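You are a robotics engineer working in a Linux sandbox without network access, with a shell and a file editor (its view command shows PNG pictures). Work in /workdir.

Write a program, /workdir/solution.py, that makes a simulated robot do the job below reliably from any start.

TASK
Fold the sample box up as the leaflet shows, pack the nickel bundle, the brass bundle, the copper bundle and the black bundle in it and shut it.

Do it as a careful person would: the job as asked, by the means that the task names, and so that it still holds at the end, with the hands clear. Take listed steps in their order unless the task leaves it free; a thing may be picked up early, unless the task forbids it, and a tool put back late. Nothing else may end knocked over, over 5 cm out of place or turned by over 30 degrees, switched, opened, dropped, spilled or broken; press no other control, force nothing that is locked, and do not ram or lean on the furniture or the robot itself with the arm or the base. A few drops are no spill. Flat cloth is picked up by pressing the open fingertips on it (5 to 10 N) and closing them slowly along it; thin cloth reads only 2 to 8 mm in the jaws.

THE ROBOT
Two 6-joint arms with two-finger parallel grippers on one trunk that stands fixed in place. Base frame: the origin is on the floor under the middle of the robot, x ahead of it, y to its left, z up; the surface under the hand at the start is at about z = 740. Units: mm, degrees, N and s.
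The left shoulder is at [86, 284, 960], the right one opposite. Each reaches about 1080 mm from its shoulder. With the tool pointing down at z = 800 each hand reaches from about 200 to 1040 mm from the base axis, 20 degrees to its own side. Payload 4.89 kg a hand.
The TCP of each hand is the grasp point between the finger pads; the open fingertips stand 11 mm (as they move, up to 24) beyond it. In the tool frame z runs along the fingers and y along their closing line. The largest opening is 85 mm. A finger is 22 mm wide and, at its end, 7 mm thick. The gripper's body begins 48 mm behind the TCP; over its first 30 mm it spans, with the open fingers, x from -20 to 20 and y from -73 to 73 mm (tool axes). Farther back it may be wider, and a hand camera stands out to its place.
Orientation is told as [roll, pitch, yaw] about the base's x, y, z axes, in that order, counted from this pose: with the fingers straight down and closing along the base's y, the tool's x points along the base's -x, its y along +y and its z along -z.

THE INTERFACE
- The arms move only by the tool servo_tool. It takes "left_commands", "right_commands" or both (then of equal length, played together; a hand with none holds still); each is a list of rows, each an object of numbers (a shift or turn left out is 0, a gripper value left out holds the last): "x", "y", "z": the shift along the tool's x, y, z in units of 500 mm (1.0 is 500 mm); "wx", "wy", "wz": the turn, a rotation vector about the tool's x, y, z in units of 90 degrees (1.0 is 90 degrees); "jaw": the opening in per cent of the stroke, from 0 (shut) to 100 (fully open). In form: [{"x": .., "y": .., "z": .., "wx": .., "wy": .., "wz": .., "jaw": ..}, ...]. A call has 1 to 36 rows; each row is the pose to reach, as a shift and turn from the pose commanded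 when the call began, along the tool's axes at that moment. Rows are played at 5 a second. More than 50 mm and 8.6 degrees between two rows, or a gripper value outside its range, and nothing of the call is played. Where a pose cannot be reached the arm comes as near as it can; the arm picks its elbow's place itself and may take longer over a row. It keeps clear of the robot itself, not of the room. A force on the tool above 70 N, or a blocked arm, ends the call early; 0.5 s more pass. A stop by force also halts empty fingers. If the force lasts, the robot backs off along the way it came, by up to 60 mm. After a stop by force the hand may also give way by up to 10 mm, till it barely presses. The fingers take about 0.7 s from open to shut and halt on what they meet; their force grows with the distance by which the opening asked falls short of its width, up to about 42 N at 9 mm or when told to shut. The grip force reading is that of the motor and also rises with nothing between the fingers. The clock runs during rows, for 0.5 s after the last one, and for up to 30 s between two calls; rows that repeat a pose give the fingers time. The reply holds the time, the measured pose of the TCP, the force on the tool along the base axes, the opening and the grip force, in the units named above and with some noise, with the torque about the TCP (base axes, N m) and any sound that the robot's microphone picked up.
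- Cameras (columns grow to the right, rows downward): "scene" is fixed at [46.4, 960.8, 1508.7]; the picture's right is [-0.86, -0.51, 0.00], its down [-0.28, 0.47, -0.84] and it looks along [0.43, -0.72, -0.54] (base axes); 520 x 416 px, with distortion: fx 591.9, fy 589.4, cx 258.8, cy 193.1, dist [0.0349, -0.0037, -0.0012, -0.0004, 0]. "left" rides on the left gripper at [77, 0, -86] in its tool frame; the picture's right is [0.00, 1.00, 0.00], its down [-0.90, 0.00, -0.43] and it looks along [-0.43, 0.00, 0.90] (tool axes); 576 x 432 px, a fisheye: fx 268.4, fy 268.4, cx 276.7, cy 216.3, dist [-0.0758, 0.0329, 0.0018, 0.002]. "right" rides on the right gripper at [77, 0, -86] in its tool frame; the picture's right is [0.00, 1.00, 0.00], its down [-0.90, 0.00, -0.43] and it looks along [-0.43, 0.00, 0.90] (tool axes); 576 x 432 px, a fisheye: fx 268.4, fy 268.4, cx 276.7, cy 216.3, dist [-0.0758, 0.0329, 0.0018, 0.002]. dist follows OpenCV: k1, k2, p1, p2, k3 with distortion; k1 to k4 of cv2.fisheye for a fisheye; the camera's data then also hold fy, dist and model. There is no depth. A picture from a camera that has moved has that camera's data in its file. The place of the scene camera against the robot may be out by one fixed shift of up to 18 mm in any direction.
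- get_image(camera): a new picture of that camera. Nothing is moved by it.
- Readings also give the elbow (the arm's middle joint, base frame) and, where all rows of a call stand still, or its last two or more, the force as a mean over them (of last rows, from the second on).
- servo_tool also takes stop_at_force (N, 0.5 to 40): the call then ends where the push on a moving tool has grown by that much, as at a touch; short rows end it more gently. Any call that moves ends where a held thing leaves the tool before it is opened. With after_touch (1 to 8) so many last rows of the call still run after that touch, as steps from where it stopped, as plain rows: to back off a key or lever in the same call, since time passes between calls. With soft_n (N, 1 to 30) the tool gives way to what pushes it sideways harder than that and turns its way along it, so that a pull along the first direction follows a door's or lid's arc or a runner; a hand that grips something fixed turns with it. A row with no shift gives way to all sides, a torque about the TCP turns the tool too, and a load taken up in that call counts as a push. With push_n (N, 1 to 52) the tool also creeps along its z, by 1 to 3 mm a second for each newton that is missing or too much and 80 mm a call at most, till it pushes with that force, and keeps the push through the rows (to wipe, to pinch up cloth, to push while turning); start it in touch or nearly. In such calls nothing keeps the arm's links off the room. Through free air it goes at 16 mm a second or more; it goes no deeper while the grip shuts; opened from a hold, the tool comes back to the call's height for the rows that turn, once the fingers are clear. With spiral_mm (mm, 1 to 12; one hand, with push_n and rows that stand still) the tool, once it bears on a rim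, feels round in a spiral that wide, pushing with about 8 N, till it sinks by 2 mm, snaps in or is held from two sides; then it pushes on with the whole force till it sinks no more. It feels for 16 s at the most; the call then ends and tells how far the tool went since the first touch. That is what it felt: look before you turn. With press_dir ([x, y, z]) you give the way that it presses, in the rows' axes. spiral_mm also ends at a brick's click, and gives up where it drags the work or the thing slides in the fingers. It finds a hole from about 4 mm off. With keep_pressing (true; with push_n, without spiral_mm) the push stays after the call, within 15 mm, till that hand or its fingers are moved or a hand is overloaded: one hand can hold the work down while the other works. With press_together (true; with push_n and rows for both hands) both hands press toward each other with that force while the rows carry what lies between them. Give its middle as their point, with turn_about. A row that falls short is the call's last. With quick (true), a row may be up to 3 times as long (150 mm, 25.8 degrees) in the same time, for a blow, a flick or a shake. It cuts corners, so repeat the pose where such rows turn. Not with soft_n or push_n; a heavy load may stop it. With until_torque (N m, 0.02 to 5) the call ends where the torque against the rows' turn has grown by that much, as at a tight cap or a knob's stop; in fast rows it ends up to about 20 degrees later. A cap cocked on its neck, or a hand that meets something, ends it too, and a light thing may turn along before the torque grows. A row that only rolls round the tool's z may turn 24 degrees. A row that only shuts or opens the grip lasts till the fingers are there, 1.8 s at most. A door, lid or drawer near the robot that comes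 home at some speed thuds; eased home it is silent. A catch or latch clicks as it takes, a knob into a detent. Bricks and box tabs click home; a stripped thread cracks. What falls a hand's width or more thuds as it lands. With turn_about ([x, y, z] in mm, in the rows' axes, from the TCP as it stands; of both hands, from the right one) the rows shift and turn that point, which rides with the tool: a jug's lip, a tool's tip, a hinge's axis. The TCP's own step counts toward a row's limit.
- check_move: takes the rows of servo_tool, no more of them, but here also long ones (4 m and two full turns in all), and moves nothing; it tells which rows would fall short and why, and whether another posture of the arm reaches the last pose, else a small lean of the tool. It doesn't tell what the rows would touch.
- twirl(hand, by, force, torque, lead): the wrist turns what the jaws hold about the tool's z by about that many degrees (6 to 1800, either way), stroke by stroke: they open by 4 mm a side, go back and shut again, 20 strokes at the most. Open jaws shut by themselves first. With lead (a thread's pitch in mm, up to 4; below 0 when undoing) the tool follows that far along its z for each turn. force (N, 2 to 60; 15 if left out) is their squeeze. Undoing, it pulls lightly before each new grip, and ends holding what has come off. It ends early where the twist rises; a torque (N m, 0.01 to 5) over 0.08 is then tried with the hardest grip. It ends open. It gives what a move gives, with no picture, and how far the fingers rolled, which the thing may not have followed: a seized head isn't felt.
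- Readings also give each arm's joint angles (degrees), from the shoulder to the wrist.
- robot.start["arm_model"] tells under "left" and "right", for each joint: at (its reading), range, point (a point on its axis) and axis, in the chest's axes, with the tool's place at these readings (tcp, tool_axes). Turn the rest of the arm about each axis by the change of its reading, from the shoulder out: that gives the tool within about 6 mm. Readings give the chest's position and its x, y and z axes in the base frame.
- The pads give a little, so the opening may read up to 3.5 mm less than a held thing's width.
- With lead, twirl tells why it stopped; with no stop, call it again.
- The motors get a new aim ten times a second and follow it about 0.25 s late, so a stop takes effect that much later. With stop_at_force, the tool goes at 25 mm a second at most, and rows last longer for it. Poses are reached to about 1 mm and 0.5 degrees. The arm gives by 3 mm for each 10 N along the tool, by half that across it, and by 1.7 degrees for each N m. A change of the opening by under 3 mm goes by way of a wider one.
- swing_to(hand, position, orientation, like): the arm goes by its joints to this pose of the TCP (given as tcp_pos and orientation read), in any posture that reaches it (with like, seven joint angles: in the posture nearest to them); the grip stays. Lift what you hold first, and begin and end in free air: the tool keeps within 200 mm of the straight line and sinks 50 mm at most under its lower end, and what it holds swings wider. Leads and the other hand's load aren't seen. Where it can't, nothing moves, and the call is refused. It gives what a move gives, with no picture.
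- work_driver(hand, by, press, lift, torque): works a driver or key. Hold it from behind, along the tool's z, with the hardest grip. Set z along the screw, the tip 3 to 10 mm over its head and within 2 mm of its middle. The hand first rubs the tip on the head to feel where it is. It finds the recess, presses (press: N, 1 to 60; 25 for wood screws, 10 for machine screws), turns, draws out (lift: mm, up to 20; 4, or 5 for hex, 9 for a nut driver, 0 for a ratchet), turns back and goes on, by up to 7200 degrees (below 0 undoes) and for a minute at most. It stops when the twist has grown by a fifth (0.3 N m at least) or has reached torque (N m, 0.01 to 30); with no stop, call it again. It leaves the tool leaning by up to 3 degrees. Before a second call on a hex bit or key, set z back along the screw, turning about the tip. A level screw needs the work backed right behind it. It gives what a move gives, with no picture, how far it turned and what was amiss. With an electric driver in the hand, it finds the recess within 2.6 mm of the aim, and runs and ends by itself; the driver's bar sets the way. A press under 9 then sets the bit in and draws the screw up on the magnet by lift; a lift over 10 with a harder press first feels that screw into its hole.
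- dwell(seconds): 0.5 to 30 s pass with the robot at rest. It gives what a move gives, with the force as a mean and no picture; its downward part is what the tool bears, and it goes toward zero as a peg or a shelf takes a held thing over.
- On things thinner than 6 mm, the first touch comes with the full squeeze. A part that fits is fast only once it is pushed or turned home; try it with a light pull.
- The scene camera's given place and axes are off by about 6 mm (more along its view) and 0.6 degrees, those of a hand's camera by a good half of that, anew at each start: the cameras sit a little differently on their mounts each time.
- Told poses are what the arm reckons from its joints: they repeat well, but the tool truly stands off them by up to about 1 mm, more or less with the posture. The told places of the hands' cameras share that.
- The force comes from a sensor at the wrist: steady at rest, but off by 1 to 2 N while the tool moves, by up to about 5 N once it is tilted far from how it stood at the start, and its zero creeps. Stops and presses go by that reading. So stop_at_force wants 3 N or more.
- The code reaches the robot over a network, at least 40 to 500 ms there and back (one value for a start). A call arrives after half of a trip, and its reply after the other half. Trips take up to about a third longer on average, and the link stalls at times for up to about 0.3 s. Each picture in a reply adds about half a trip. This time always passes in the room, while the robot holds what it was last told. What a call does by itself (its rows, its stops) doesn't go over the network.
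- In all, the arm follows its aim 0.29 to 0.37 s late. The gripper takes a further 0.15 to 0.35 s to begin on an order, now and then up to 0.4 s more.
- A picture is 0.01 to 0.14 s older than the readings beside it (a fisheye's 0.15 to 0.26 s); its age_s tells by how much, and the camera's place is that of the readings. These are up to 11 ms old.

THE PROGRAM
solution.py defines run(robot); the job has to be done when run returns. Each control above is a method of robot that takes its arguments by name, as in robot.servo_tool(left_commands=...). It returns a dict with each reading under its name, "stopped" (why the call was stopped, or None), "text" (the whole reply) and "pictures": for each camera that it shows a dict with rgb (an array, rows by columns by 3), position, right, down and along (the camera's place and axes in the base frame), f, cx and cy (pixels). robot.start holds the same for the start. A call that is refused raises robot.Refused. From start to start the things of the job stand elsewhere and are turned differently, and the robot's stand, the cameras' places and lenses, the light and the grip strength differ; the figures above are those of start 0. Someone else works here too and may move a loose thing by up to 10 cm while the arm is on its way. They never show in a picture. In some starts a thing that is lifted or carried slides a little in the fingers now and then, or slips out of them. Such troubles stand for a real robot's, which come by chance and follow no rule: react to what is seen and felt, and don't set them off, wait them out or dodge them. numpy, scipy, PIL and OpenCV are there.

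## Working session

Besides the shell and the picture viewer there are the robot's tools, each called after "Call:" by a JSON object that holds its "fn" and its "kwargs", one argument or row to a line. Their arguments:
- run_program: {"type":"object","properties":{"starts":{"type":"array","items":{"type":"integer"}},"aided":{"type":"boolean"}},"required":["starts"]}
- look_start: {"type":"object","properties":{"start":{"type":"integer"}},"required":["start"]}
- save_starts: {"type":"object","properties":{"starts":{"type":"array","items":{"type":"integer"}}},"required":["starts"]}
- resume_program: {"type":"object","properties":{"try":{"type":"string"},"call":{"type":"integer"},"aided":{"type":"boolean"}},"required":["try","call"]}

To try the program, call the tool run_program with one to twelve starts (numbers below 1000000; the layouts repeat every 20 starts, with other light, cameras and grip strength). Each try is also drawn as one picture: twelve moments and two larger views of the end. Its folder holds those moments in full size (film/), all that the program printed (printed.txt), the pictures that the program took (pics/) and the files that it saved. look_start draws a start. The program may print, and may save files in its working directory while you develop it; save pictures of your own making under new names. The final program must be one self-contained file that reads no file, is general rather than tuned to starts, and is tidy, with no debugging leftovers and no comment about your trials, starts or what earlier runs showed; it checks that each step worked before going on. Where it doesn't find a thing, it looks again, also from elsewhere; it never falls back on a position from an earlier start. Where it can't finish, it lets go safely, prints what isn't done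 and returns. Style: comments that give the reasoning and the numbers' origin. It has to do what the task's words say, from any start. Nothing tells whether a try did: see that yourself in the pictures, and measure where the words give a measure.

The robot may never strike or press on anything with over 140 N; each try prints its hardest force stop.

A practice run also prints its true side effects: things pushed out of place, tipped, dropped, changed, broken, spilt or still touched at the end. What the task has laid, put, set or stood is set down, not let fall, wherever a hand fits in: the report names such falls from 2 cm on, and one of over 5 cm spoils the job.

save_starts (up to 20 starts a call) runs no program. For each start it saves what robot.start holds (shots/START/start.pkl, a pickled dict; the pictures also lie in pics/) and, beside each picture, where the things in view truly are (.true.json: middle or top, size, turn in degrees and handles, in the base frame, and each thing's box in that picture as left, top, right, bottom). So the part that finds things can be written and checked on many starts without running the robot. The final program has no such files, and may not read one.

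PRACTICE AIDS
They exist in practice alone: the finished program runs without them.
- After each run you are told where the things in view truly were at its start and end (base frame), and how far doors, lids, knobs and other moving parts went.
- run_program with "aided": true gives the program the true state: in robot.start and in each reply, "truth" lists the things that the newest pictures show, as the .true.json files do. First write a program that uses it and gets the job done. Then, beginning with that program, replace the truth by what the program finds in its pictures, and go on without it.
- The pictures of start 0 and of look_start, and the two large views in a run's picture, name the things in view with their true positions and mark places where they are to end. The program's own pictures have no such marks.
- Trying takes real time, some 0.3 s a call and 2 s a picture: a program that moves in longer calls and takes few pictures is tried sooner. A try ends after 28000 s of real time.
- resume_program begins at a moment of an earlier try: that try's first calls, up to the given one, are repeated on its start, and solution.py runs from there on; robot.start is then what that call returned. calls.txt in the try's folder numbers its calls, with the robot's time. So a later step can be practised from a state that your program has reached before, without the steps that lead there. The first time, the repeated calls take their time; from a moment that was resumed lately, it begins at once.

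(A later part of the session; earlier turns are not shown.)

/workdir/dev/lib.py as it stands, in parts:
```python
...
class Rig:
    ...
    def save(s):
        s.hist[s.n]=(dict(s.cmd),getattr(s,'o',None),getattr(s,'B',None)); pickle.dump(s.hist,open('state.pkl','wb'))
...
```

Call:
{"fn": "run_program", "kwargs": {
  "starts": [1000,1001,1002,1003,1004,1005,1006,1007,1008,1009,1010,1011]
}}

```text
start 1000: the program ran to its end; ended at 837 s after 320 calls; force stops 0; side effects: none; picture: runs/053_start1000/film.png
truly, at the start (base frame, mm): sample box middle [458.0, -19.0, 741.0], turned -35.0 degrees; nickel bundle middle [695.0, 134.0, 749.0], turned 13.0 degrees; sample box inside top [459.0, -18.0, 743.0], turned -35.0 degrees; brass bundle middle [644.0, 275.0, 749.0], turned -3.0 degrees; copper bundle middle [718.0, -100.0, 749.0], turned 3.0 degrees; black bundle middle [636.0, -118.0, 749.0], turned -45.0 degrees; sample box lid flap middle [607.0, 191.0, 741.0], turned to 0.0 degrees (shut 90.0, open 0.0); sample box left lid wing middle [490.0, 178.0, 741.0], turned to 0.0 degrees (shut 90.0, open 0.0); sample box lid middle [560.0, 125.0, 741.0], turned to 0.0 degrees (shut 90.0, open 0.0); sample box right front ear middle [484.0, -151.0, 741.0], turned to -0.0 degrees (shut 90.0, open 0.0); sample box right lid wing middle [633.0, 76.0, 741.0], turned to 0.0 degrees (shut 90.0, open 0.0); sample box right side middle [538.0, -76.0, 741.0], turned to 0.0 degrees (shut 90.0, open 0.0); sample box back wall middle [511.0, 55.0, 741.0], turned to -0.0 degrees (shut 90.0, open 0.0); sample box left back ear middle [430.0, 111.0, 741.0], turned to 0.0 degrees (shut 90.0, open 0.0); sample box inner wall middle [377.0, -133.0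, 741.0], turned to 0.0 degrees (shut 90.0, open 0.0); sample box wall top middle [391.0, -113.0, 741.0], turned to -0.0 degrees (shut 90.0, open 0.0)
truly, at the end (base frame, mm): sample box inside top [464.0, -18.0, 743.0], turned -20.0 degrees; yellow cloth middle [482.0, -542.0, 756.0], its own corners [[497.0, -382.0, 741.0], [476.0, -466.0, 741.0], [385.0, -656.0, 741.0], [559.0, -548.0, 741.0]], 36% lying open
truly, parts that move: sample box lid flap turns from 90 (shut) to 0 (open) degrees: 0 at the start, 0 to 103.4 on the way, 84.7 at the end; sample box left lid wing turns from 90 (shut) to 0 (open) degrees: 0 at the start, 0 to 163.4 on the way, 95.8 at the end; sample box lid turns from 90 (shut) to 0 (open) degrees: 0 at the start, -0.2 to 94.7 on the way, 94.7 at the end; sample box right front ear turns from 90 (shut) to 0 (open) degrees: -0 at the start, -0.9 to 150.6 on the way, 89.6 at the end; sample box right lid wing turns from 90 (shut) to 0 (open) degrees: 0 at the start, 0 to 162.3 on the way, 95.1 at the end; sample box right side turns from 90 (shut) to 0 (open) degrees: 0 at the start, 0 to 134.7 on the way, 89.5 at the end; sample box back wall turns from 90 (shut) to 0 (open) degrees: -0 at the start, -0.8 to 90.6 on the way, 87.3 at the end; sample box left back ear turns from 90 (shut) to 0 (open) degrees: 0 at the start, -0.1 to 154.8 on the way, 89.3 at the end

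start 1001: the program ran to its end; ended at 743 s after 321 calls; force stops 0; side effects: none; picture: runs/053_start1001/film.png
truly, at the start (base frame, mm): sample box middle [464.0, -105.0, 741.0], turned -21.0 degrees; nickel bundle middle [689.0, 156.0, 749.0], turned 87.0 degrees; sample box inside top [464.0, -103.0, 743.0], turned -21.0 degrees; brass bundle middle [673.0, 67.0, 749.0], turned 37.0 degrees; copper bundle middle [654.0, -178.0, 749.0], turned 77.0 degrees; black bundle middle [631.0, -285.0, 749.0], turned -102.0 degrees; sample box lid flap middle [555.0, 136.0, 741.0], turned to 0.0 degrees (shut 90.0, open 0.0); sample box right front ear middle [523.0, -226.0, 741.0], turned to -0.0 degrees (shut 90.0, open 0.0); sample box right lid wing middle [609.0, 31.0, 741.0], turned to 0.0 degrees (shut 90.0, open 0.0); sample box lid middle [526.0, 60.0, 741.0], turned to 0.0 degrees (shut 90.0, open 0.0); sample box inner wall middle [414.0, -236.0, 741.0], turned to 0.0 degrees (shut 90.0, open 0.0); sample box wall top middle [423.0, -213.0, 741.0], turned to -0.0 degrees (shut 90.0, open 0.0); sample box front wall middle [432.0, -190.0, 741.0], turned to -0.0 degrees (shut 90.0, open 0.0); sample box right side middle [556.0, -140.0, 741.0], turned to 0.0 degrees (shut 90.0, open 0.0); sample box left lid wing middle [445.0, 94.0, 741.0], turned to 0.0 degrees (shut 90.0, open 0.0); sample box left front ear middle [339.0, -157.0, 741.0], turned to -0.0 degrees (shut 90.0, open 0.0)
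truly, at the end (base frame, mm): sample box middle [471.0, -108.0, 741.0], turned -6.0 degrees; sample box inside top [471.0, -106.0, 743.0], turned -6.0 degrees; yellow cloth middle [482.0, -592.0, 756.0], its own corners [[497.0, -432.0, 741.0], [476.0, -516.0, 741.0], [385.0, -706.0, 741.0], [559.0, -598.0, 741.0]], 36% lying open; sample box wall top middle [464.0, -173.0, 785.0], turned to 77.0 degrees (shut 90.0, open 0.0); sample box front wall middle [464.0, -177.0, 763.0], turned to 89.5 degrees (shut 90.0, open 0.0); sample box inner wall middle [464.0, -170.0, 765.0], turned to 101.9 degrees (shut 90.0, open 0.0)
truly, parts that move: sample box lid flap turns from 90 (shut) to 0 (open) degrees: 0 at the start, 0 to 100.8 on the way, 84.7 at the end; sample box right front ear turns from 90 (shut) to 0 (open) degrees: -0 at the start, -0.3 to 151 on the way, 89.6 at the end; sample box right lid wing turns from 90 (shut) to 0 (open) degrees: 0 at the start, 0 to 162.1 on the way, 95 at the end; sample box lid turns from 90 (shut) to 0 (open) degrees: 0 at the start, -0.2 to 94.8 on the way, 94.8 at the end; sample box inner wall turns from 90 (shut) to 0 (open) degrees: 0 at the start, 0 to 148.4 on the way, 101.9 at the end; sample box wall top turns from 90 (shut) to 0 (open) degrees: -0 at the start, -0 to 80.4 on the way, 77 at the end; sample box front wall turns from 90 (shut) to 0 (open) degrees: -0 at the start, -0.2 to 90.7 on the way, 89.5 at the end; sample box right side turns from 90 (shut) to 0 (open) degrees: 0 at the start, 0 to 134.3 on the way, 89.5 at the end

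start 1002: the program ran to its end; ended at 736 s after 325 calls; force stops 0; side effects: none; picture: runs/053_start1002/film.png
truly, at the start (base frame, mm): sample box middle [441.0, 4.0, 741.0], turned 176.0 degrees; nickel bundle middle [536.0, 225.0, 749.0], turned -155.0 degrees; sample box inside top [441.0, 3.0, 743.0], turned 176.0 degrees; brass bundle middle [590.0, 110.0, 749.0], turned -145.0 degrees; copper bundle middle [600.0, -64.0, 749.0], turned 160.0 degrees; black bundle middle [555.0, -167.0, 749.0], turned 28.0 degrees; sample box left lid wing middle [515.0, -181.0, 741.0], turned to 0.0 degrees (shut 90.0, open 0.0); sample box left back ear middle [532.0, -93.0, 741.0], turned to 0.0 degrees (shut 90.0, open 0.0); sample box lid flap middle [421.0, -252.0, 741.0], turned to 0.0 degrees (shut 90.0, open 0.0); sample box lid middle [427.0, -171.0, 741.0], turned to 0.0 degrees (shut 90.0, open 0.0); box leaflet middle [778.0, -35.0, 873.0], turned -88.0 degrees; sample box back wall middle [434.0, -86.0, 741.0], turned to -0.0 degrees (shut 90.0, open 0.0); sample box left side middle [539.0, -3.0, 741.0], turned to 0.0 degrees (shut 90.0, open 0.0); green tray middle [660.0, -460.0, 755.0], turned -90.0 degrees; sample box left front ear middle [546.0, 89.0, 741.0], turned to -0.0 degrees (shut 90.0, open 0.0); sample box right lid wing middle [339.0, -167.0, 741.0], turned to 0.0 degrees (shut 90.0, open 0.0)
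truly, at the end (base frame, mm): sample box middle [416.0, 15.0, 741.0], turned 171.0 degrees; nickel bundle middle [460.0, 6.0, 752.0], turned 174.0 degrees; sample box inside top [416.0, 13.0, 743.0], turned 171.0 degrees; brass bundle middle [438.0, 11.0, 752.0], turned 177.0 degrees; copper bundle middle [405.0, 14.0, 752.0], turned -9.0 degrees; black bundle middle [371.0, 23.0, 752.0], turned -9.0 degrees; yellow cloth middle [382.0, -542.0, 756.0], its own corners [[397.0, -382.0, 741.0], [376.0, -466.0, 741.0], [285.0, -656.0, 741.0], [459.0, -548.0, 741.0]], 36% lying open; green tray middle [660.0, -460.0, 755.0], turned -90.0 degrees
truly, parts that move: sample box left lid wing turns from 90 (shut) to 0 (open) degrees: 0 at the start, 0 to 163.6 on the way, 95.1 at the end; sample box left back ear turns from 90 (shut) to 0 (open) degrees: 0 at the start, -1.8 to 155.6 on the way, 89.3 at the end; sample box lid flap turns from 90 (shut) to 0 (open) degrees: 0 at the start, 0 to 99.5 on the way, 84.3 at the end; sample box lid turns from 90 (shut) to 0 (open) degrees: 0 at the start, -0.4 to 94.8 on the way, 94.8 at the end; sample box back wall turns from 90 (shut) to 0 (open) degrees: -0 at the start, -0.9 to 90.6 on the way, 87.4 at the end; sample box left side turns from 90 (shut) to 0 (open) degrees: 0 at the start, 0 to 135.2 on the way, 89.5 at the end; sample box left front ear turns from 90 (shut) to 0 (open) degrees: -0 at the start, -1.8 to 158.8 on the way, 89.5 at the end; sample box right lid wing turns from 90 (shut) to 0 (open) degrees: 0 at the start, 0 to 166.7 on the way, 97.4 at the end

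start 1003: the program ran to its end; ended at 705 s after 309 calls; force stops 0; side effects: none; picture: runs/053_start1003/film.png
truly, at the start (base frame, mm): sample box middle [343.0, 58.0, 741.0], turned 8.0 degrees; nickel bundle middle [507.0, 214.0, 749.0], turned -140.0 degrees; sample box inside top [343.0, 60.0, 743.0], turned 8.0 degrees; brass bundle middle [538.0, -18.0, 749.0], turned 57.0 degrees; copper bundle middle [554.0, -268.0, 749.0], turned -124.0 degrees; black bundle middle [496.0, -168.0, 749.0], turned -22.0 degrees; green tray middle [660.0, -460.0, 755.0], turned -90.0 degrees; box leaflet middle [747.0, 39.0, 873.0], turned -97.0 degrees; sample box right lid wing middle [404.0, 248.0, 741.0], turned to 0.0 degrees (shut 90.0, open 0.0); sample box right back ear middle [427.0, 161.0, 741.0], turned to 0.0 degrees (shut 90.0, open 0.0); sample box right side middle [440.0, 72.0, 741.0], turned to -0.0 degrees (shut 90.0, open 0.0); sample box lid middle [317.0, 232.0, 741.0], turned to 0.0 degrees (shut 90.0, open 0.0); sample box lid flap middle [306.0, 312.0, 741.0], turned to 0.0 degrees (shut 90.0, open 0.0); sample box right front ear middle [453.0, -20.0, 741.0], turned to -0.0 degrees (shut 90.0, open 0.0); sample box back wall middle [330.0, 148.0, 741.0], turned to 0.0 degrees (shut 90.0, open 0.0)
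truly, at the end (base frame, mm): sample box inside top [327.0, -21.0, 743.0], turned -16.0 degrees; yellow cloth middle [382.0, -542.0, 756.0], its own corners [[397.0, -382.0, 741.0], [376.0, -466.0, 741.0], [285.0, -656.0, 741.0], [459.0, -548.0, 741.0]], 36% lying open; green tray middle [660.0, -460.0, 755.0], turned -90.0 degrees
truly, parts that move: sample box right lid wing turns from 90 (shut) to 0 (open) degrees: 0 at the start, 0 to 166.3 on the way, 94.8 at the end; sample box right back ear turns from 90 (shut) to 0 (open) degrees: 0 at the start, -1.8 to 153.7 on the way, 89.3 at the end; sample box right side turns from 90 (shut) to 0 (open) degrees: -0 at the start, -0 to 135.2 on the way, 89.7 at the end; sample box lid turns from 90 (shut) to 0 (open) degrees: 0 at the start, -0.2 to 95.7 on the way, 95.7 at the end; sample box lid flap turns from 90 (shut) to 0 (open) degrees: 0 at the start, 0 to 98 on the way, 82.8 at the end; sample box right front ear turns from 90 (shut) to 0 (open) degrees: -0 at the start, -1.8 to 157.2 on the way, 89.5 at the end; sample box back wall turns from 90 (shut) to 0 (open) degrees: 0 at the start, -0.9 to 90.6 on the way, 87.3 at the end; sample box left lid wing turns from 90 (shut) to 0 (open) degrees: 0 at the start, 0 to 165.8 on the way, 96.3 at the end

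start 1004: the program ran to its end; ended at 852 s after 326 calls; force stops 0; side effects: none; picture: runs/053_start1004/film.png
truly, at the start (base frame, mm): sample box middle [363.0, 173.0, 741.0], turned 177.0 degrees; nickel bundle middle [571.0, 245.0, 749.0], turned 24.0 degrees; sample box inside top [363.0, 171.0, 743.0], turned 177.0 degrees; brass bundle middle [544.0, 133.0, 749.0], turned -30.0 degrees; copper bundle middle [531.0, -67.0, 749.0], turned -25.0 degrees; black bundle middle [585.0, -39.0, 749.0], turned -178.0 degrees; box leaflet middle [734.0, 85.0, 873.0], turned -86.0 degrees; sample box left lid wing middle [441.0, -11.0, 741.0], turned to 0.0 degrees (shut 90.0, open 0.0); sample box left back ear middle [456.0, 77.0, 741.0], turned to 0.0 degrees (shut 90.0, open 0.0); sample box left front ear middle [466.0, 260.0, 741.0], turned to -0.0 degrees (shut 90.0, open 0.0); sample box inner wall middle [371.0, 313.0, 741.0], turned to 0.0 degrees (shut 90.0, open 0.0); sample box wall top middle [369.0, 288.0, 741.0], turned to -0.0 degrees (shut 90.0, open 0.0); sample box lid flap middle [349.0, -84.0, 741.0], turned to 0.0 degrees (shut 90.0, open 0.0); sample box front wall middle [368.0, 264.0, 741.0], turned to -0.0 degrees (shut 90.0, open 0.0); sample box lid middle [353.0, -3.0, 741.0], turned to -0.0 degrees (shut 90.0, open 0.0); sample box left side middle [461.0, 167.0, 741.0], turned to 0.0 degrees (shut 90.0, open 0.0)
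truly, at the end (base frame, mm): sample box middle [369.0, 153.0, 741.0], turned 175.0 degrees; nickel bundle middle [416.0, 149.0, 752.0], turned -6.0 degrees; sample box inside top [369.0, 151.0, 743.0], turned 175.0 degrees; brass bundle middle [396.0, 151.0, 752.0], turned 179.0 degrees; copper bundle middle [357.0, 155.0, 752.0], turned 175.0 degrees; black bundle middle [324.0, 158.0, 752.0], turned 175.0 degrees; yellow cloth middle [382.0, -492.0, 756.0], its own corners [[397.0, -332.0, 741.0], [376.0, -416.0, 741.0], [285.0, -606.0, 741.0], [459.0, -498.0, 741.0]], 36% lying open; sample box wall top middle [375.0, 219.0, 785.0], turned to 77.4 degrees (shut 90.0, open 0.0); sample box front wall middle [376.0, 222.0, 763.0], turned to 89.5 degrees (shut 90.0, open 0.0); sample box inner wall middle [375.0, 215.0, 765.0], turned to 101.5 degrees (shut 90.0, open 0.0); sample box lid flap middle [375.0, 210.0, 761.0], turned to 83.8 degrees (shut 90.0, open 0.0); green tray middle [660.0, -410.0, 755.0], turned -90.0 degrees; sample box lid middle [369.0, 146.0, 781.0], turned to 95.7 degrees (shut 90.0, open 0.0)
truly, parts that move: sample box left lid wing turns from 90 (shut) to 0 (open) degrees: 0 at the start, 0 to 166 on the way, 95.1 at the end; sample box left back ear turns from 90 (shut) to 0 (open) degrees: 0 at the start, -0.1 to 153.5 on the way, 89.5 at the end; sample box left front ear turns from 90 (shut) to 0 (open) degrees: -0 at the start, -0.3 to 152.6 on the way, 89.6 at the end; sample box inner wall turns from 90 (shut) to 0 (open) degrees: 0 at the start, 0 to 144.2 on the way, 101.5 at the end; sample box wall top turns from 90 (shut) to 0 (open) degrees: -0 at the start, -0 to 80.3 on the way, 77.4 at the end; sample box lid flap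 turns from 90 (shut) to 0 (open) degrees: 0 at the start, 0 to 100.2 on the way, 83.8 at the end; sample box front wall turns from 90 (shut) to 0 (open) degrees: -0 at the start, -0.1 to 90.7 on the way, 89.5 at the end; sample box lid turns from 90 (shut) to 0 (open) degrees: -0 at the start, -0.2 to 95.7 on the way, 95.7 at the end

start 1005: the program ran to its end; ended at 737 s after 328 calls; force stops 0; side effects: none; picture: runs/053_start1005/film.png
truly, at the start (base frame, mm): sample box middle [342.0, 21.0, 741.0], turned 159.0 degrees; nickel bundle middle [520.0, 228.0, 749.0], turned -73.0 degrees; sample box inside top [342.0, 19.0, 743.0], turned 159.0 degrees; brass bundle middle [549.0, 56.0, 749.0], turned 57.0 degrees; copper bundle middle [545.0, -91.0, 749.0], turned -178.0 degrees; black bundle middle [524.0, -238.0, 749.0], turned -126.0 degrees; green tray middle [660.0, -460.0, 755.0], turned -90.0 degrees; box leaflet middle [761.0, -27.0, 873.0], turned -74.0 degrees; sample box left front ear middle [467.0, 72.0, 741.0], turned to -0.0 degrees (shut 90.0, open 0.0); sample box left lid wing middle [359.0, -178.0, 741.0], turned to 0.0 degrees (shut 90.0, open 0.0); sample box left back ear middle [401.0, -99.0, 741.0], turned to 0.0 degrees (shut 90.0, open 0.0); sample box inner wall middle [393.0, 152.0, 741.0], turned to 0.0 degrees (shut 90.0, open 0.0); sample box wall top middle [384.0, 129.0, 741.0], turned to -0.0 degrees (shut 90.0, open 0.0); sample box left side middle [434.0, -15.0, 741.0], turned to 0.0 degrees (shut 90.0, open 0.0); sample box front wall middle [375.0, 106.0, 741.0], turned to -0.0 degrees (shut 90.0, open 0.0); yellow cloth middle [382.0, -542.0, 756.0], its own corners [[397.0, -382.0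, 741.0], [376.0, -466.0, 741.0], [285.0, -656.0, 741.0], [459.0, -548.0, 741.0]], 36% lying open
truly, at the end (base frame, mm): sample box middle [349.0, 19.0, 741.0], turned -169.0 degrees; nickel bundle middle [392.0, 28.0, 752.0], turned -166.0 degrees; sample box inside top [350.0, 17.0, 743.0], turned -169.0 degrees; brass bundle middle [370.0, 26.0, 752.0], turned 12.0 degrees; copper bundle middle [340.0, 17.0, 752.0], turned -167.0 degrees; black bundle middle [304.0, 11.0, 752.0], turned -169.0 degrees; yellow cloth middle [382.0, -542.0, 756.0], its own corners [[397.0, -382.0, 741.0], [376.0, -466.0, 741.0], [285.0, -656.0, 741.0], [459.0, -548.0, 741.0]], 36% lying open; green tray middle [660.0, -460.0, 755.0], turned -90.0 degrees
truly, parts that move: sample box left front ear turns from 90 (shut) to 0 (open) degrees: -0 at the start, -0.2 to 153.6 on the way, 89.5 at the end; sample box left lid wing turns from 90 (shut) to 0 (open) degrees: 0 at the start, 0 to 164.6 on the way, 95 at the end; sample box left back ear turns from 90 (shut) to 0 (open) degrees: 0 at the start, -0.2 to 151.4 on the way, 89.4 at the end; sample box inner wall turns from 90 (shut) to 0 (open) degrees: 0 at the start, 0 to 145.6 on the way, 94.1 at the end; sample box wall top turns from 90 (shut) to 0 (open) degrees: -0 at the start, -0 to 90.3 on the way, 86.2 at the end; sample box left side turns from 90 (shut) to 0 (open) degrees: 0 at the start, 0 to 134.2 on the way, 89.6 at the end; sample box front wall turns from 90 (shut) to 0 (open) degrees: -0 at the start, -0.1 to 90.9 on the way, 89.4 at the end; sample box lid turns from 90 (shut) to 0 (open) degrees: -0 at the start, -1.8 to 95.3 on the way, 95.3 at the end

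start 1006: the program ran to its end; ended at 775 s after 328 calls; force stops 0; side effects: none; picture: runs/053_start1006/film.png
truly, at the start (base frame, mm): sample box middle [383.0, -55.0, 741.0], turned 179.0 degrees; nickel bundle middle [600.0, 191.0, 749.0], turned 63.0 degrees; sample box inside top [383.0, -56.0, 743.0], turned 179.0 degrees; brass bundle middle [575.0, 21.0, 749.0], turned 100.0 degrees; copper bundle middle [580.0, -63.0, 749.0], turned 95.0 degrees; black bundle middle [545.0, -246.0, 749.0], turned -124.0 degrees; sample box left front ear middle [483.0, 37.0, 741.0], turned to -0.0 degrees (shut 90.0, open 0.0); sample box inner wall middle [385.0, 85.0, 741.0], turned to 0.0 degrees (shut 90.0, open 0.0); sample box wall top middle [385.0, 61.0, 741.0], turned to -0.0 degrees (shut 90.0, open 0.0); sample box left lid wing middle [469.0, -235.0, 741.0], turned to 0.0 degrees (shut 90.0, open 0.0); sample box front wall middle [385.0, 36.0, 741.0], turned to -0.0 degrees (shut 90.0, open 0.0); sample box left back ear middle [480.0, -146.0, 741.0], turned to 0.0 degrees (shut 90.0, open 0.0); sample box left side middle [481.0, -56.0, 741.0], turned to 0.0 degrees (shut 90.0, open 0.0); box leaflet middle [768.0, -41.0, 873.0], turned -87.0 degrees; sample box lid middle [381.0, -231.0, 741.0], turned to -0.0 degrees (shut 90.0, open 0.0); sample box back wall middle [382.0, -146.0, 741.0], turned to -0.0 degrees (shut 90.0, open 0.0)
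truly, at the end (base frame, mm): sample box middle [376.0, 15.0, 741.0], turned -180.0 degrees; nickel bundle middle [424.0, 18.0, 752.0], turned 5.0 degrees; sample box inside top [376.0, 13.0, 743.0], turned -180.0 degrees; brass bundle middle [392.0, 14.0, 752.0], turned 3.0 degrees; copper bundle middle [371.0, 17.0, 752.0], turned 2.0 degrees; black bundle middle [333.0, 14.0, 752.0], turned 180.0 degrees; yellow cloth middle [382.0, -592.0, 756.0], its own corners [[397.0, -432.0, 741.0], [376.0, -516.0, 741.0], [285.0, -706.0, 741.0], [459.0, -598.0, 741.0]], 36% lying open; green tray middle [660.0, -510.0, 755.0], turned -90.0 degrees
truly, parts that move: sample box left front ear turns from 90 (shut) to 0 (open) degrees: -0 at the start, -2.1 to 152.9 on the way, 89.6 at the end; sample box inner wall turns from 90 (shut) to 0 (open) degrees: 0 at the start, 0 to 149.1 on the way, 102.8 at the end; sample box wall top turns from 90 (shut) to 0 (open) degrees: -0 at the start, -0 to 80.1 on the way, 76.9 at the end; sample box left lid wing turns from 90 (shut) to 0 (open) degrees: 0 at the start, 0 to 164.4 on the way, 95.4 at the end; sample box front wall turns from 90 (shut) to 0 (open) degrees: -0 at the start, -0.1 to 90.7 on the way, 89.6 at the end; sample box left back ear turns from 90 (shut) to 0 (open) degrees: 0 at the start, -2 to 151.9 on the way, 89.6 at the end; sample box left side turns from 90 (shut) to 0 (open) degrees: 0 at the start, 0 to 135.4 on the way, 89.5 at the end; sample box lid turns from 90 (shut) to 0 (open) degrees: -0 at the start, -2.2 to 94.9 on the way, 94.9 at the end

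start 1007: the program ran to its end; ended at 785 s after 298 calls; force stops 0; side effects: none; picture: runs/053_start1007/film.png
truly, at the start (base frame, mm): sample box middle [463.0, 38.0, 741.0], turned -174.0 degrees; nickel bundle middle [704.0, 108.0, 749.0], turned -179.0 degrees; sample box inside top [464.0, 36.0, 743.0], turned -174.0 degrees; brass bundle middle [687.0, -34.0, 749.0], turned -136.0 degrees; copper bundle middle [636.0, -275.0, 749.0], turned -148.0 degrees; black bundle middle [665.0, -164.0, 749.0], turned -178.0 degrees; sample box lid flap middle [489.0, -218.0, 741.0], turned to 0.0 degrees (shut 90.0, open 0.0); sample box left front ear middle [552.0, 140.0, 741.0], turned to -0.0 degrees (shut 90.0, open 0.0); sample box left lid wing middle [569.0, -131.0, 741.0], turned to 0.0 degrees (shut 90.0, open 0.0); sample box lid middle [481.0, -138.0, 741.0], turned to -0.0 degrees (shut 90.0, open 0.0); sample box right lid wing middle [394.0, -149.0, 741.0], turned to 0.0 degrees (shut 90.0, open 0.0); sample box left side middle [561.0, 48.0, 741.0], turned to 0.0 degrees (shut 90.0, open 0.0); sample box inner wall middle [449.0, 177.0, 741.0], turned to 0.0 degrees (shut 90.0, open 0.0); sample box wall top middle [452.0, 153.0, 741.0], turned to -0.0 degrees (shut 90.0, open 0.0); sample box back wall middle [472.0, -52.0, 741.0], turned to -0.0 degrees (shut 90.0, open 0.0); sample box left back ear middle [570.0, -42.0, 741.0], turned to 0.0 degrees (shut 90.0, open 0.0)
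truly, at the end (base frame, mm): sample box middle [472.0, 40.0, 741.0], turned -173.0 degrees; nickel bundle middle [521.0, 46.0, 752.0], turned -171.0 degrees; sample box inside top [472.0, 38.0, 743.0], turned -173.0 degrees; brass bundle middle [494.0, 44.0, 752.0], turned -172.0 degrees; copper bundle middle [465.0, 41.0, 752.0], turned -171.0 degrees; black bundle middle [427.0, 35.0, 752.0], turned -173.0 degrees; yellow cloth middle [482.0, -592.0, 756.0], its own corners [[497.0, -432.0, 741.0], [476.0, -516.0, 741.0], [385.0, -706.0, 741.0], [559.0, -598.0, 741.0]], 36% lying open
truly, parts that move: sample box lid flap turns from 90 (shut) to 0 (open) degrees: 0 at the start, 0 to 99.5 on the way, 84.5 at the end; sample box left front ear turns from 90 (shut) to 0 (open) degrees: -0 at the start, -0.4 to 153.7 on the way, 89.6 at the end; sample box left lid wing turns from 90 (shut) to 0 (open) degrees: 0 at the start, 0 to 164.5 on the way, 95.6 at the end; sample box lid turns from 90 (shut) to 0 (open) degrees: -0 at the start, -1.4 to 94.8 on the way, 94.8 at the end; sample box right lid wing turns from 90 (shut) to 0 (open) degrees: 0 at the start, 0 to 166.1 on the way, 97.2 at the end; sample box left side turns from 90 (shut) to 0 (open) degrees: 0 at the start, 0 to 134.4 on the way, 89.5 at the end; sample box inner wall turns from 90 (shut) to 0 (open) degrees: 0 at the start, 0 to 147.5 on the way, 102.3 at the end; sample box wall top turns from 90 (shut) to 0 (open) degrees: -0 at the start, -0 to 80.1 on the way, 76.7 at the end

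start 1008: the program ran to its end; ended at 768 s after 327 calls; force stops 0; side effects: none; picture: runs/053_start1008/film.png
truly, at the start (base frame, mm): sample box middle [397.0, 156.0, 741.0], turned -171.0 degrees; nickel bundle middle [610.0, 283.0, 749.0], turned 72.0 degrees; sample box inside top [397.0, 155.0, 743.0], turned -171.0 degrees; brass bundle middle [592.0, 197.0, 749.0], turned 24.0 degrees; copper bundle middle [584.0, -35.0, 749.0], turned -34.0 degrees; black bundle middle [565.0, -181.0, 749.0], turned -125.0 degrees; green tray middle [710.0, -360.0, 755.0], turned -90.0 degrees; box leaflet middle [805.0, 112.0, 873.0], turned -90.0 degrees; sample box left front ear middle [479.0, 263.0, 741.0], turned to -0.0 degrees (shut 90.0, open 0.0); sample box left lid wing middle [512.0, -7.0, 741.0], turned to 0.0 degrees (shut 90.0, open 0.0); sample box lid flap middle [437.0, -98.0, 741.0], turned to 0.0 degrees (shut 90.0, open 0.0); sample box left side middle [494.0, 172.0, 741.0], turned to 0.0 degrees (shut 90.0, open 0.0); sample box lid middle [425.0, -18.0, 741.0], turned to -0.0 degrees (shut 90.0, open 0.0); sample box inner wall middle [375.0, 295.0, 741.0], turned to 0.0 degrees (shut 90.0, open 0.0); sample box wall top middle [379.0, 270.0, 741.0], turned to -0.0 degrees (shut 90.0, open 0.0); sample box front wall middle [383.0, 246.0, 741.0], turned to -0.0 degrees (shut 90.0, open 0.0)
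truly, at the end (base frame, mm): sample box middle [424.0, 145.0, 741.0], turned 175.0 degrees; nickel bundle middle [468.0, 144.0, 752.0], turned -5.0 degrees; sample box inside top [424.0, 143.0, 743.0], turned 175.0 degrees; brass bundle middle [448.0, 142.0, 752.0], turned -4.0 degrees; copper bundle middle [414.0, 147.0, 752.0], turned 178.0 degrees; black bundle middle [381.0, 151.0, 752.0], turned 175.0 degrees; yellow cloth middle [432.0, -442.0, 756.0], its own corners [[447.0, -282.0, 741.0], [426.0, -366.0, 741.0], [335.0, -556.0, 741.0], [509.0, -448.0, 741.0]], 36% lying open; sample box wall top middle [430.0, 211.0, 785.0], turned to 75.9 degrees (shut 90.0, open 0.0); sample box front wall middle [430.0, 214.0, 763.0], turned to 89.6 degrees (shut 90.0, open 0.0); sample box inner wall middle [430.0, 207.0, 765.0], turned to 103.8 degrees (shut 90.0, open 0.0); sample box lid flap middle [429.0, 203.0, 763.0], turned to 85.0 degrees (shut 90.0, open 0.0)
truly, parts that move: sample box left front ear turns from 90 (shut) to 0 (open) degrees: -0 at the start, -1.1 to 155.3 on the way, 89.6 at the end; sample box left lid wing turns from 90 (shut) to 0 (open) degrees: 0 at the start, 0 to 162.6 on the way, 94.9 at the end; sample box lid flap turns from 90 (shut) to 0 (open) degrees: 0 at the start, 0 to 98.9 on the way, 85 at the end; sample box left side turns from 90 (shut) to 0 (open) degrees: 0 at the start, 0 to 134.7 on the way, 89.4 at the end; sample box lid turns from 90 (shut) to 0 (open) degrees: -0 at the start, -0.2 to 93.8 on the way, 93.8 at the end; sample box inner wall turns from 90 (shut) to 0 (open) degrees: 0 at the start, 0 to 151.4 on the way, 103.8 at the end; sample box wall top turns from 90 (shut) to 0 (open) degrees: -0 at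 the start, -0 to 79.7 on the way, 75.9 at the end; sample box front wall turns from 90 (shut) to 0 (open) degrees: -0 at the start, -0.2 to 90.8 on the way, 89.6 at the end

start 1009: the program ran to its end; ended at 818 s after 317 calls; force stops 0; side effects: none; picture: runs/053_start1009/film.png
truly, at the start (base frame, mm): sample box middle [453.0, 95.0, 741.0], turned -160.0 degrees; nickel bundle middle [663.0, 274.0, 749.0], turned -50.0 degrees; sample box inside top [454.0, 94.0, 743.0], turned -160.0 degrees; brass bundle middle [707.0, 31.0, 749.0], turned 83.0 degrees; copper bundle middle [667.0, -75.0, 749.0], turned -170.0 degrees; black bundle middle [633.0, -191.0, 749.0], turned -36.0 degrees; sample box lid flap middle [542.0, -146.0, 741.0], turned to 0.0 degrees (shut 90.0, open 0.0); sample box left lid wing middle [598.0, -43.0, 741.0], turned to 0.0 degrees (shut 90.0, open 0.0); sample box left front ear middle [514.0, 216.0, 741.0], turned to -0.0 degrees (shut 90.0, open 0.0); sample box lid middle [514.0, -70.0, 741.0], turned to 0.0 degrees (shut 90.0, open 0.0); sample box inner wall middle [405.0, 227.0, 741.0], turned to 0.0 degrees (shut 90.0, open 0.0); sample box wall top middle [414.0, 204.0, 741.0], turned to -0.0 degrees (shut 90.0, open 0.0); sample box left side middle [546.0, 129.0, 741.0], turned to 0.0 degrees (shut 90.0, open 0.0); sample box front wall middle [422.0, 181.0, 741.0], turned to -0.0 degrees (shut 90.0, open 0.0); box leaflet middle [885.0, 35.0, 873.0], turned -86.0 degrees; green tray middle [760.0, -410.0, 755.0], turned -90.0 degrees
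truly, at the end (base frame, mm): sample box middle [460.0, 96.0, 741.0], turned -168.0 degrees; nickel bundle middle [506.0, 110.0, 752.0], turned -165.0 degrees; sample box inside top [460.0, 95.0, 743.0], turned -168.0 degrees; brass bundle middle [485.0, 103.0, 752.0], turned 13.0 degrees; copper bundle middle [455.0, 98.0, 752.0], turned -165.0 degrees; black bundle middle [417.0, 87.0, 752.0], turned -168.0 degrees; yellow cloth middle [482.0, -492.0, 756.0], its own corners [[497.0, -332.0, 741.0], [476.0, -416.0, 741.0], [385.0, -606.0, 741.0], [559.0, -498.0, 741.0]], 36% lying open; sample box wall top middle [446.0, 161.0, 785.0], turned to 76.8 degrees (shut 90.0, open 0.0); sample box front wall middle [445.0, 164.0, 763.0], turned to 89.5 degrees (shut 90.0, open 0.0)
truly, parts that move: sample box lid flap turns from 90 (shut) to 0 (open) degrees: 0 at the start, 0 to 104.2 on the way, 85.7 at the end; sample box left lid wing turns from 90 (shut) to 0 (open) degrees: 0 at the start, 0 to 161.9 on the way, 95 at the end; sample box left front ear turns from 90 (shut) to 0 (open) degrees: -0 at the start, -1.6 to 152.7 on the way, 89.6 at the end; sample box lid turns from 90 (shut) to 0 (open) degrees: 0 at the start, -0.8 to 93.9 on the way, 93.9 at the end; sample box inner wall turns from 90 (shut) to 0 (open) degrees: 0 at the start, 0 to 148.7 on the way, 102.1 at the end; sample box wall top turns from 90 (shut) to 0 (open) degrees: -0 at the start, -0 to 80.1 on the way, 76.8 at the end; sample box left side turns from 90 (shut) to 0 (open) degrees: 0 at the start, 0 to 135.1 on the way, 89.4 at the end; sample box front wall turns from 90 (shut) to 0 (open) degrees: -0 at the start, -0.1 to 90.8 on the way, 89.5 at the end

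start 1010: the program ran to its end; ended at 810 s after 325 calls; force stops 0; side effects: none; picture: runs/053_start1010/film.png
truly, at the start (base frame, mm): sample box middle [455.0, 182.0, 741.0], turned 172.0 degrees; nickel bundle middle [668.0, 4.0, 749.0], turned 179.0 degrees; sample box inside top [454.0, 181.0, 743.0], turned 172.0 degrees; brass bundle middle [632.0, 128.0, 749.0], turned -63.0 degrees; copper bundle middle [583.0, -46.0, 749.0], turned 29.0 degrees; black bundle middle [616.0, -153.0, 749.0], turned -43.0 degrees; sample box left front ear middle [565.0, 260.0, 741.0], turned to -0.0 degrees (shut 90.0, open 0.0); sample box wall top middle [471.0, 297.0, 741.0], turned to 0.0 degrees (shut 90.0, open 0.0); sample box inner wall middle [474.0, 321.0, 741.0], turned to 0.0 degrees (shut 90.0, open 0.0); sample box front wall middle [467.0, 272.0, 741.0], turned to -0.0 degrees (shut 90.0, open 0.0); sample box left side middle [552.0, 168.0, 741.0], turned to 0.0 degrees (shut 90.0, open 0.0); sample box lid flap middle [419.0, -72.0, 741.0], turned to 0.0 degrees (shut 90.0, open 0.0); sample box left lid wing middle [517.0, -7.0, 741.0], turned to 0.0 degrees (shut 90.0, open 0.0); sample box right front ear middle [371.0, 288.0, 741.0], turned to -0.0 degrees (shut 90.0, open 0.0); sample box lid middle [430.0, 8.0, 741.0], turned to 0.0 degrees (shut 90.0, open 0.0); sample box right side middle [357.0, 196.0, 741.0], turned to 0.0 degrees (shut 90.0, open 0.0)
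truly, at the end (base frame, mm): sample box middle [448.0, 199.0, 741.0], turned 165.0 degrees; nickel bundle middle [488.0, 180.0, 752.0], turned 165.0 degrees; sample box inside top [448.0, 197.0, 743.0], turned 165.0 degrees; brass bundle middle [472.0, 193.0, 752.0], turned 165.0 degrees; copper bundle middle [443.0, 201.0, 752.0], turned -13.0 degrees; black bundle middle [406.0, 212.0, 752.0], turned 165.0 degrees; yellow cloth middle [432.0, -492.0, 756.0], its own corners [[447.0, -332.0, 741.0], [426.0, -416.0, 741.0], [335.0, -606.0, 741.0], [509.0, -498.0, 741.0]], 36% lying open; sample box wall top middle [465.0, 262.0, 785.0], turned to 76.9 degrees (shut 90.0, open 0.0); sample box front wall middle [466.0, 266.0, 763.0], turned to 89.5 degrees (shut 90.0, open 0.0); sample box inner wall middle [464.0, 259.0, 765.0], turned to 102.2 degrees (shut 90.0, open 0.0); sample box lid flap middle [463.0, 255.0, 763.0], turned to 84.4 degrees (shut 90.0, open 0.0); sample box right side middle [374.0, 219.0, 763.0], turned to 89.5 degrees (shut 90.0, open 0.0); sample box right lid wing middle [379.0, 212.0, 766.0], turned to 98.0 degrees (shut 90.0, open 0.0); sample box lid middle [446.0, 192.0, 782.0], turned to 94.8 degrees (shut 90.0, open 0.0); green tray middle [710.0, -410.0, 755.0], turned -90.0 degrees
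truly, parts that move: sample box left front ear turns from 90 (shut) to 0 (open) degrees: -0 at the start, -1.1 to 154.1 on the way, 89.6 at the end; sample box wall top turns from 90 (shut) to 0 (open) degrees: 0 at the start, 0 to 80.6 on the way, 76.9 at the end; sample box inner wall turns from 90 (shut) to 0 (open) degrees: 0 at the start, 0 to 148.3 on the way, 102.2 at the end; sample box front wall turns from 90 (shut) to 0 (open) degrees: -0 at the start, -0.1 to 90.8 on the way, 89.5 at the end; sample box left side turns from 90 (shut) to 0 (open) degrees: 0 at the start, 0 to 134.8 on the way, 89.5 at the end; sample box lid flap turns from 90 (shut) to 0 (open) degrees: 0 at the start, 0 to 98.8 on the way, 84.4 at the end; sample box left lid wing turns from 90 (shut) to 0 (open) degrees: 0 at the start, 0 to 166.1 on the way, 95.2 at the end; sample box right front ear turns from 90 (shut) to 0 (open) degrees: -0 at the start, -0.1 to 155.8 on the way, 89.6 at the end

start 1011: the program ran to its end; ended at 759 s after 330 calls; force stops 0; side effects: none; picture: runs/053_start1011/film.png
truly, at the start (base frame, mm): sample box middle [336.0, 80.0, 741.0], turned -175.0 degrees; nickel bundle middle [538.0, 266.0, 749.0], turned 164.0 degrees; sample box inside top [336.0, 78.0, 743.0], turned -175.0 degrees; brass bundle middle [577.0, 124.0, 749.0], turned 112.0 degrees; copper bundle middle [522.0, -17.0, 749.0], turned -43.0 degrees; black bundle middle [545.0, -126.0, 749.0], turned -115.0 degrees; box leaflet middle [770.0, 1.0, 873.0], turned -79.0 degrees; sample box left lid wing middle [439.0, -91.0, 741.0], turned to 0.0 degrees (shut 90.0, open 0.0); green tray middle [660.0, -410.0, 755.0], turned -90.0 degrees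; sample box lid flap middle [358.0, -176.0, 741.0], turned to 0.0 degrees (shut 90.0, open 0.0); sample box left back ear middle [441.0, -2.0, 741.0], turned to 0.0 degrees (shut 90.0, open 0.0); sample box lid middle [351.0, -96.0, 741.0], turned to -0.0 degrees (shut 90.0, open 0.0); sample box left front ear middle [426.0, 181.0, 741.0], turned to -0.0 degrees (shut 90.0, open 0.0); sample box back wall middle [344.0, -11.0, 741.0], turned to -0.0 degrees (shut 90.0, open 0.0); light switch rocker middle [935.0, 0.0, 1243.0], turned to -7.0 degrees (shut -7.0, open 7.0)
truly, at the end (base frame, mm): sample box middle [353.0, 67.0, 741.0], turned 177.0 degrees; nickel bundle middle [400.0, 66.0, 752.0], turned 178.0 degrees; sample box inside top [353.0, 66.0, 743.0], turned 177.0 degrees; brass bundle middle [379.0, 69.0, 752.0], turned -1.0 degrees; copper bundle middle [345.0, 70.0, 752.0], turned 178.0 degrees; black bundle middle [308.0, 70.0, 752.0], turned 177.0 degrees; yellow cloth middle [382.0, -492.0, 756.0], its own corners [[397.0, -332.0, 741.0], [376.0, -416.0, 741.0], [285.0, -606.0, 741.0], [459.0, -498.0, 741.0]], 36% lying open; green tray middle [660.0, -410.0, 755.0], turned -90.0 degrees
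truly, parts that move: sample box left lid wing turns from 90 (shut) to 0 (open) degrees: 0 at the start, 0 to 164.3 on the way, 95.4 at the end; sample box lid flap turns from 90 (shut) to 0 (open) degrees: 0 at the start, 0 to 98 on the way, 84.6 at the end; sample box left back ear turns from 90 (shut) to 0 (open) degrees: 0 at the start, -0.6 to 151 on the way, 89.5 at the end; sample box lid turns from 90 (shut) to 0 (open) degrees: -0 at the start, -0.2 to 94.8 on the way, 94.8 at the end; sample box left front ear turns from 90 (shut) to 0 (open) degrees: -0 at the start, -0.6 to 154.4 on the way, 89.6 at the end; sample box back wall turns from 90 (shut) to 0 (open) degrees: -0 at the start, -1 to 90.6 on the way, 87.2 at the end; light switch rocker turns from -7 (shut) to 7 (open) degrees: -7 at the start, -7 to -7 on the way, -7 at the end; sample box left side turns from 90 (shut) to 0 (open) degrees: 0 at the start, 0 to 134.5 on the way, 89.5 at the end
```

```bash
cd /workdir; cp solution.py final_053.py; wc -c runs/053_*/printed.txt | head -12; ls runs/053_start1000/film | tr '\n' ' '; cat > V <<'EOF'
#!/usr/bin/env python3
import sys,glob
from PIL import Image,ImageDraw
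ds=sorted(glob.glob('/workdir/runs/%s_start*'%sys.argv[1]))
W=Image.new('RGB',(6*300,4*300))
for i,d in enumerate(ds):
    fs=sorted(glob.glob(d+'/pics/*.png'))
    for j,f in enumerate(fs[-2:]):
        im=Image.open(f).convert('RGB').crop((138,20,438,320)); ImageDraw.Draw(im).text((4,4),d.split('start')[1]+' '+f.split('/')[-1],fill=(255,255,0))
        W.paste(im,(((i%3)*2+j)*300,(i//3)*300))
W.save('/workdir/pics/t.png')
EOF
chmod +x V; ./V 053
```

```text
0 runs/053_start1000/printed.txt
0 runs/053_start1001/printed.txt
0 runs/053_start1002/printed.txt
0 runs/053_start1003/printed.txt
0 runs/053_start1004/printed.txt
0 runs/053_start1005/printed.txt
0 runs/053_start1006/printed.txt
0 runs/053_start1007/printed.txt
0 runs/053_start1008/printed.txt
0 runs/053_start1009/printed.txt
0 runs/053_start1010/printed.txt
0 runs/053_start1011/printed.txt
00_0s.png 01_33s.png 02_83s.png 03_110s.png 04_143s.png 05_202s.png 06_260s.png 07_365s.png 08_452s.png 09_558s.png 10_777s.png 11_837s.png 
```

View /workdir/pics/t.png

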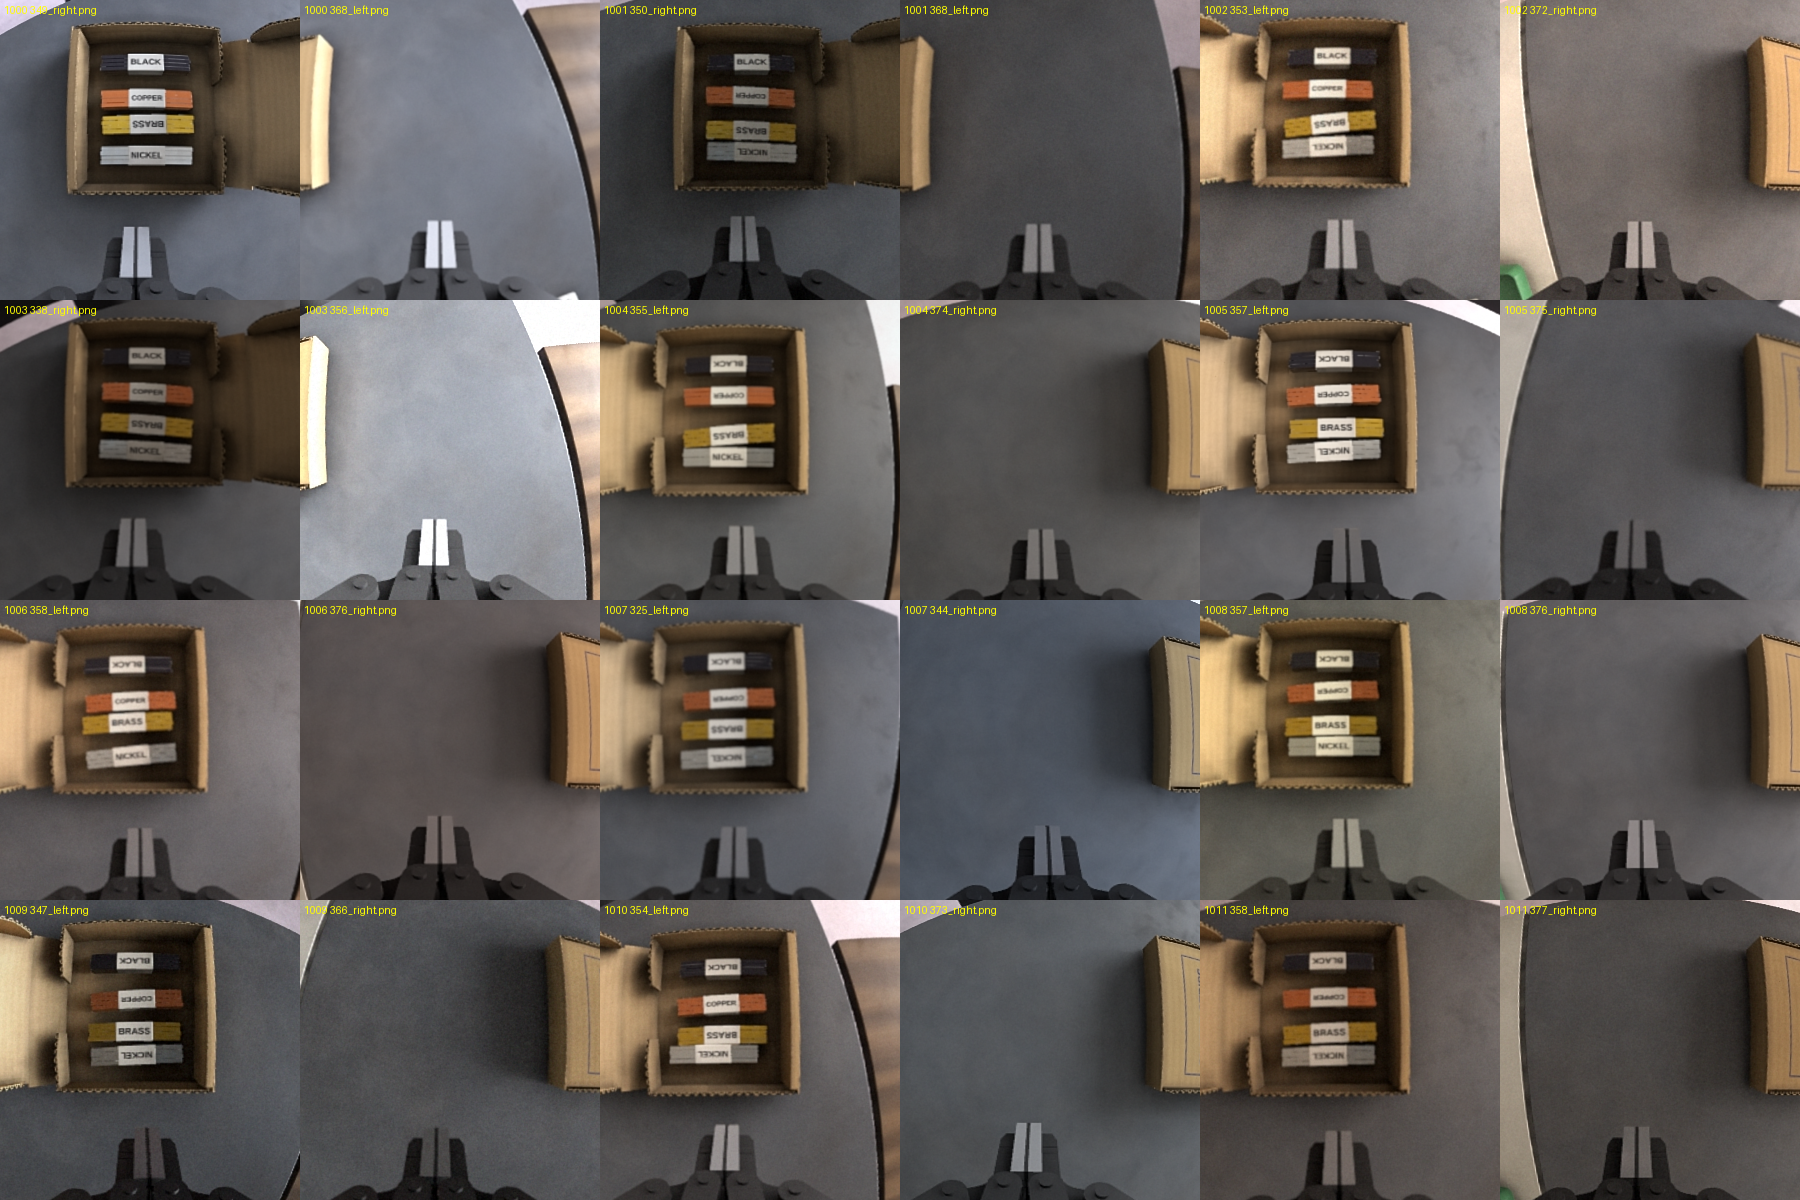

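```bash
cd /workdir && md5sum solution.py final_053.py && ls runs/053_start1000 && cat V
```

```text
8aaf0e929ab5bab88150380051a1e705  solution.py
8aaf0e929ab5bab88150380051a1e705  final_053.py
calls.txt
film
film.png
pics
printed.txt
solution.py
#!/usr/bin/env python3
import sys,glob
from PIL import Image,ImageDraw
ds=sorted(glob.glob('/workdir/runs/%s_start*'%sys.argv[1]))
W=Image.new('RGB',(6*300,4*300))
for i,d in enumerate(ds):
    fs=sorted(glob.glob(d+'/pics/*.png'))
    for j,f in enumerate(fs[-2:]):
        im=Image.open(f).convert('RGB').crop((138,20,438,320)); ImageDraw.Draw(im).text((4,4),d.split('start')[1]+' '+f.split('/')[-1],fill=(255,255,0))
        W.paste(im,(((i%3)*2+j)*300,(i//3)*300))
W.save('/workdir/pics/t.png')
```

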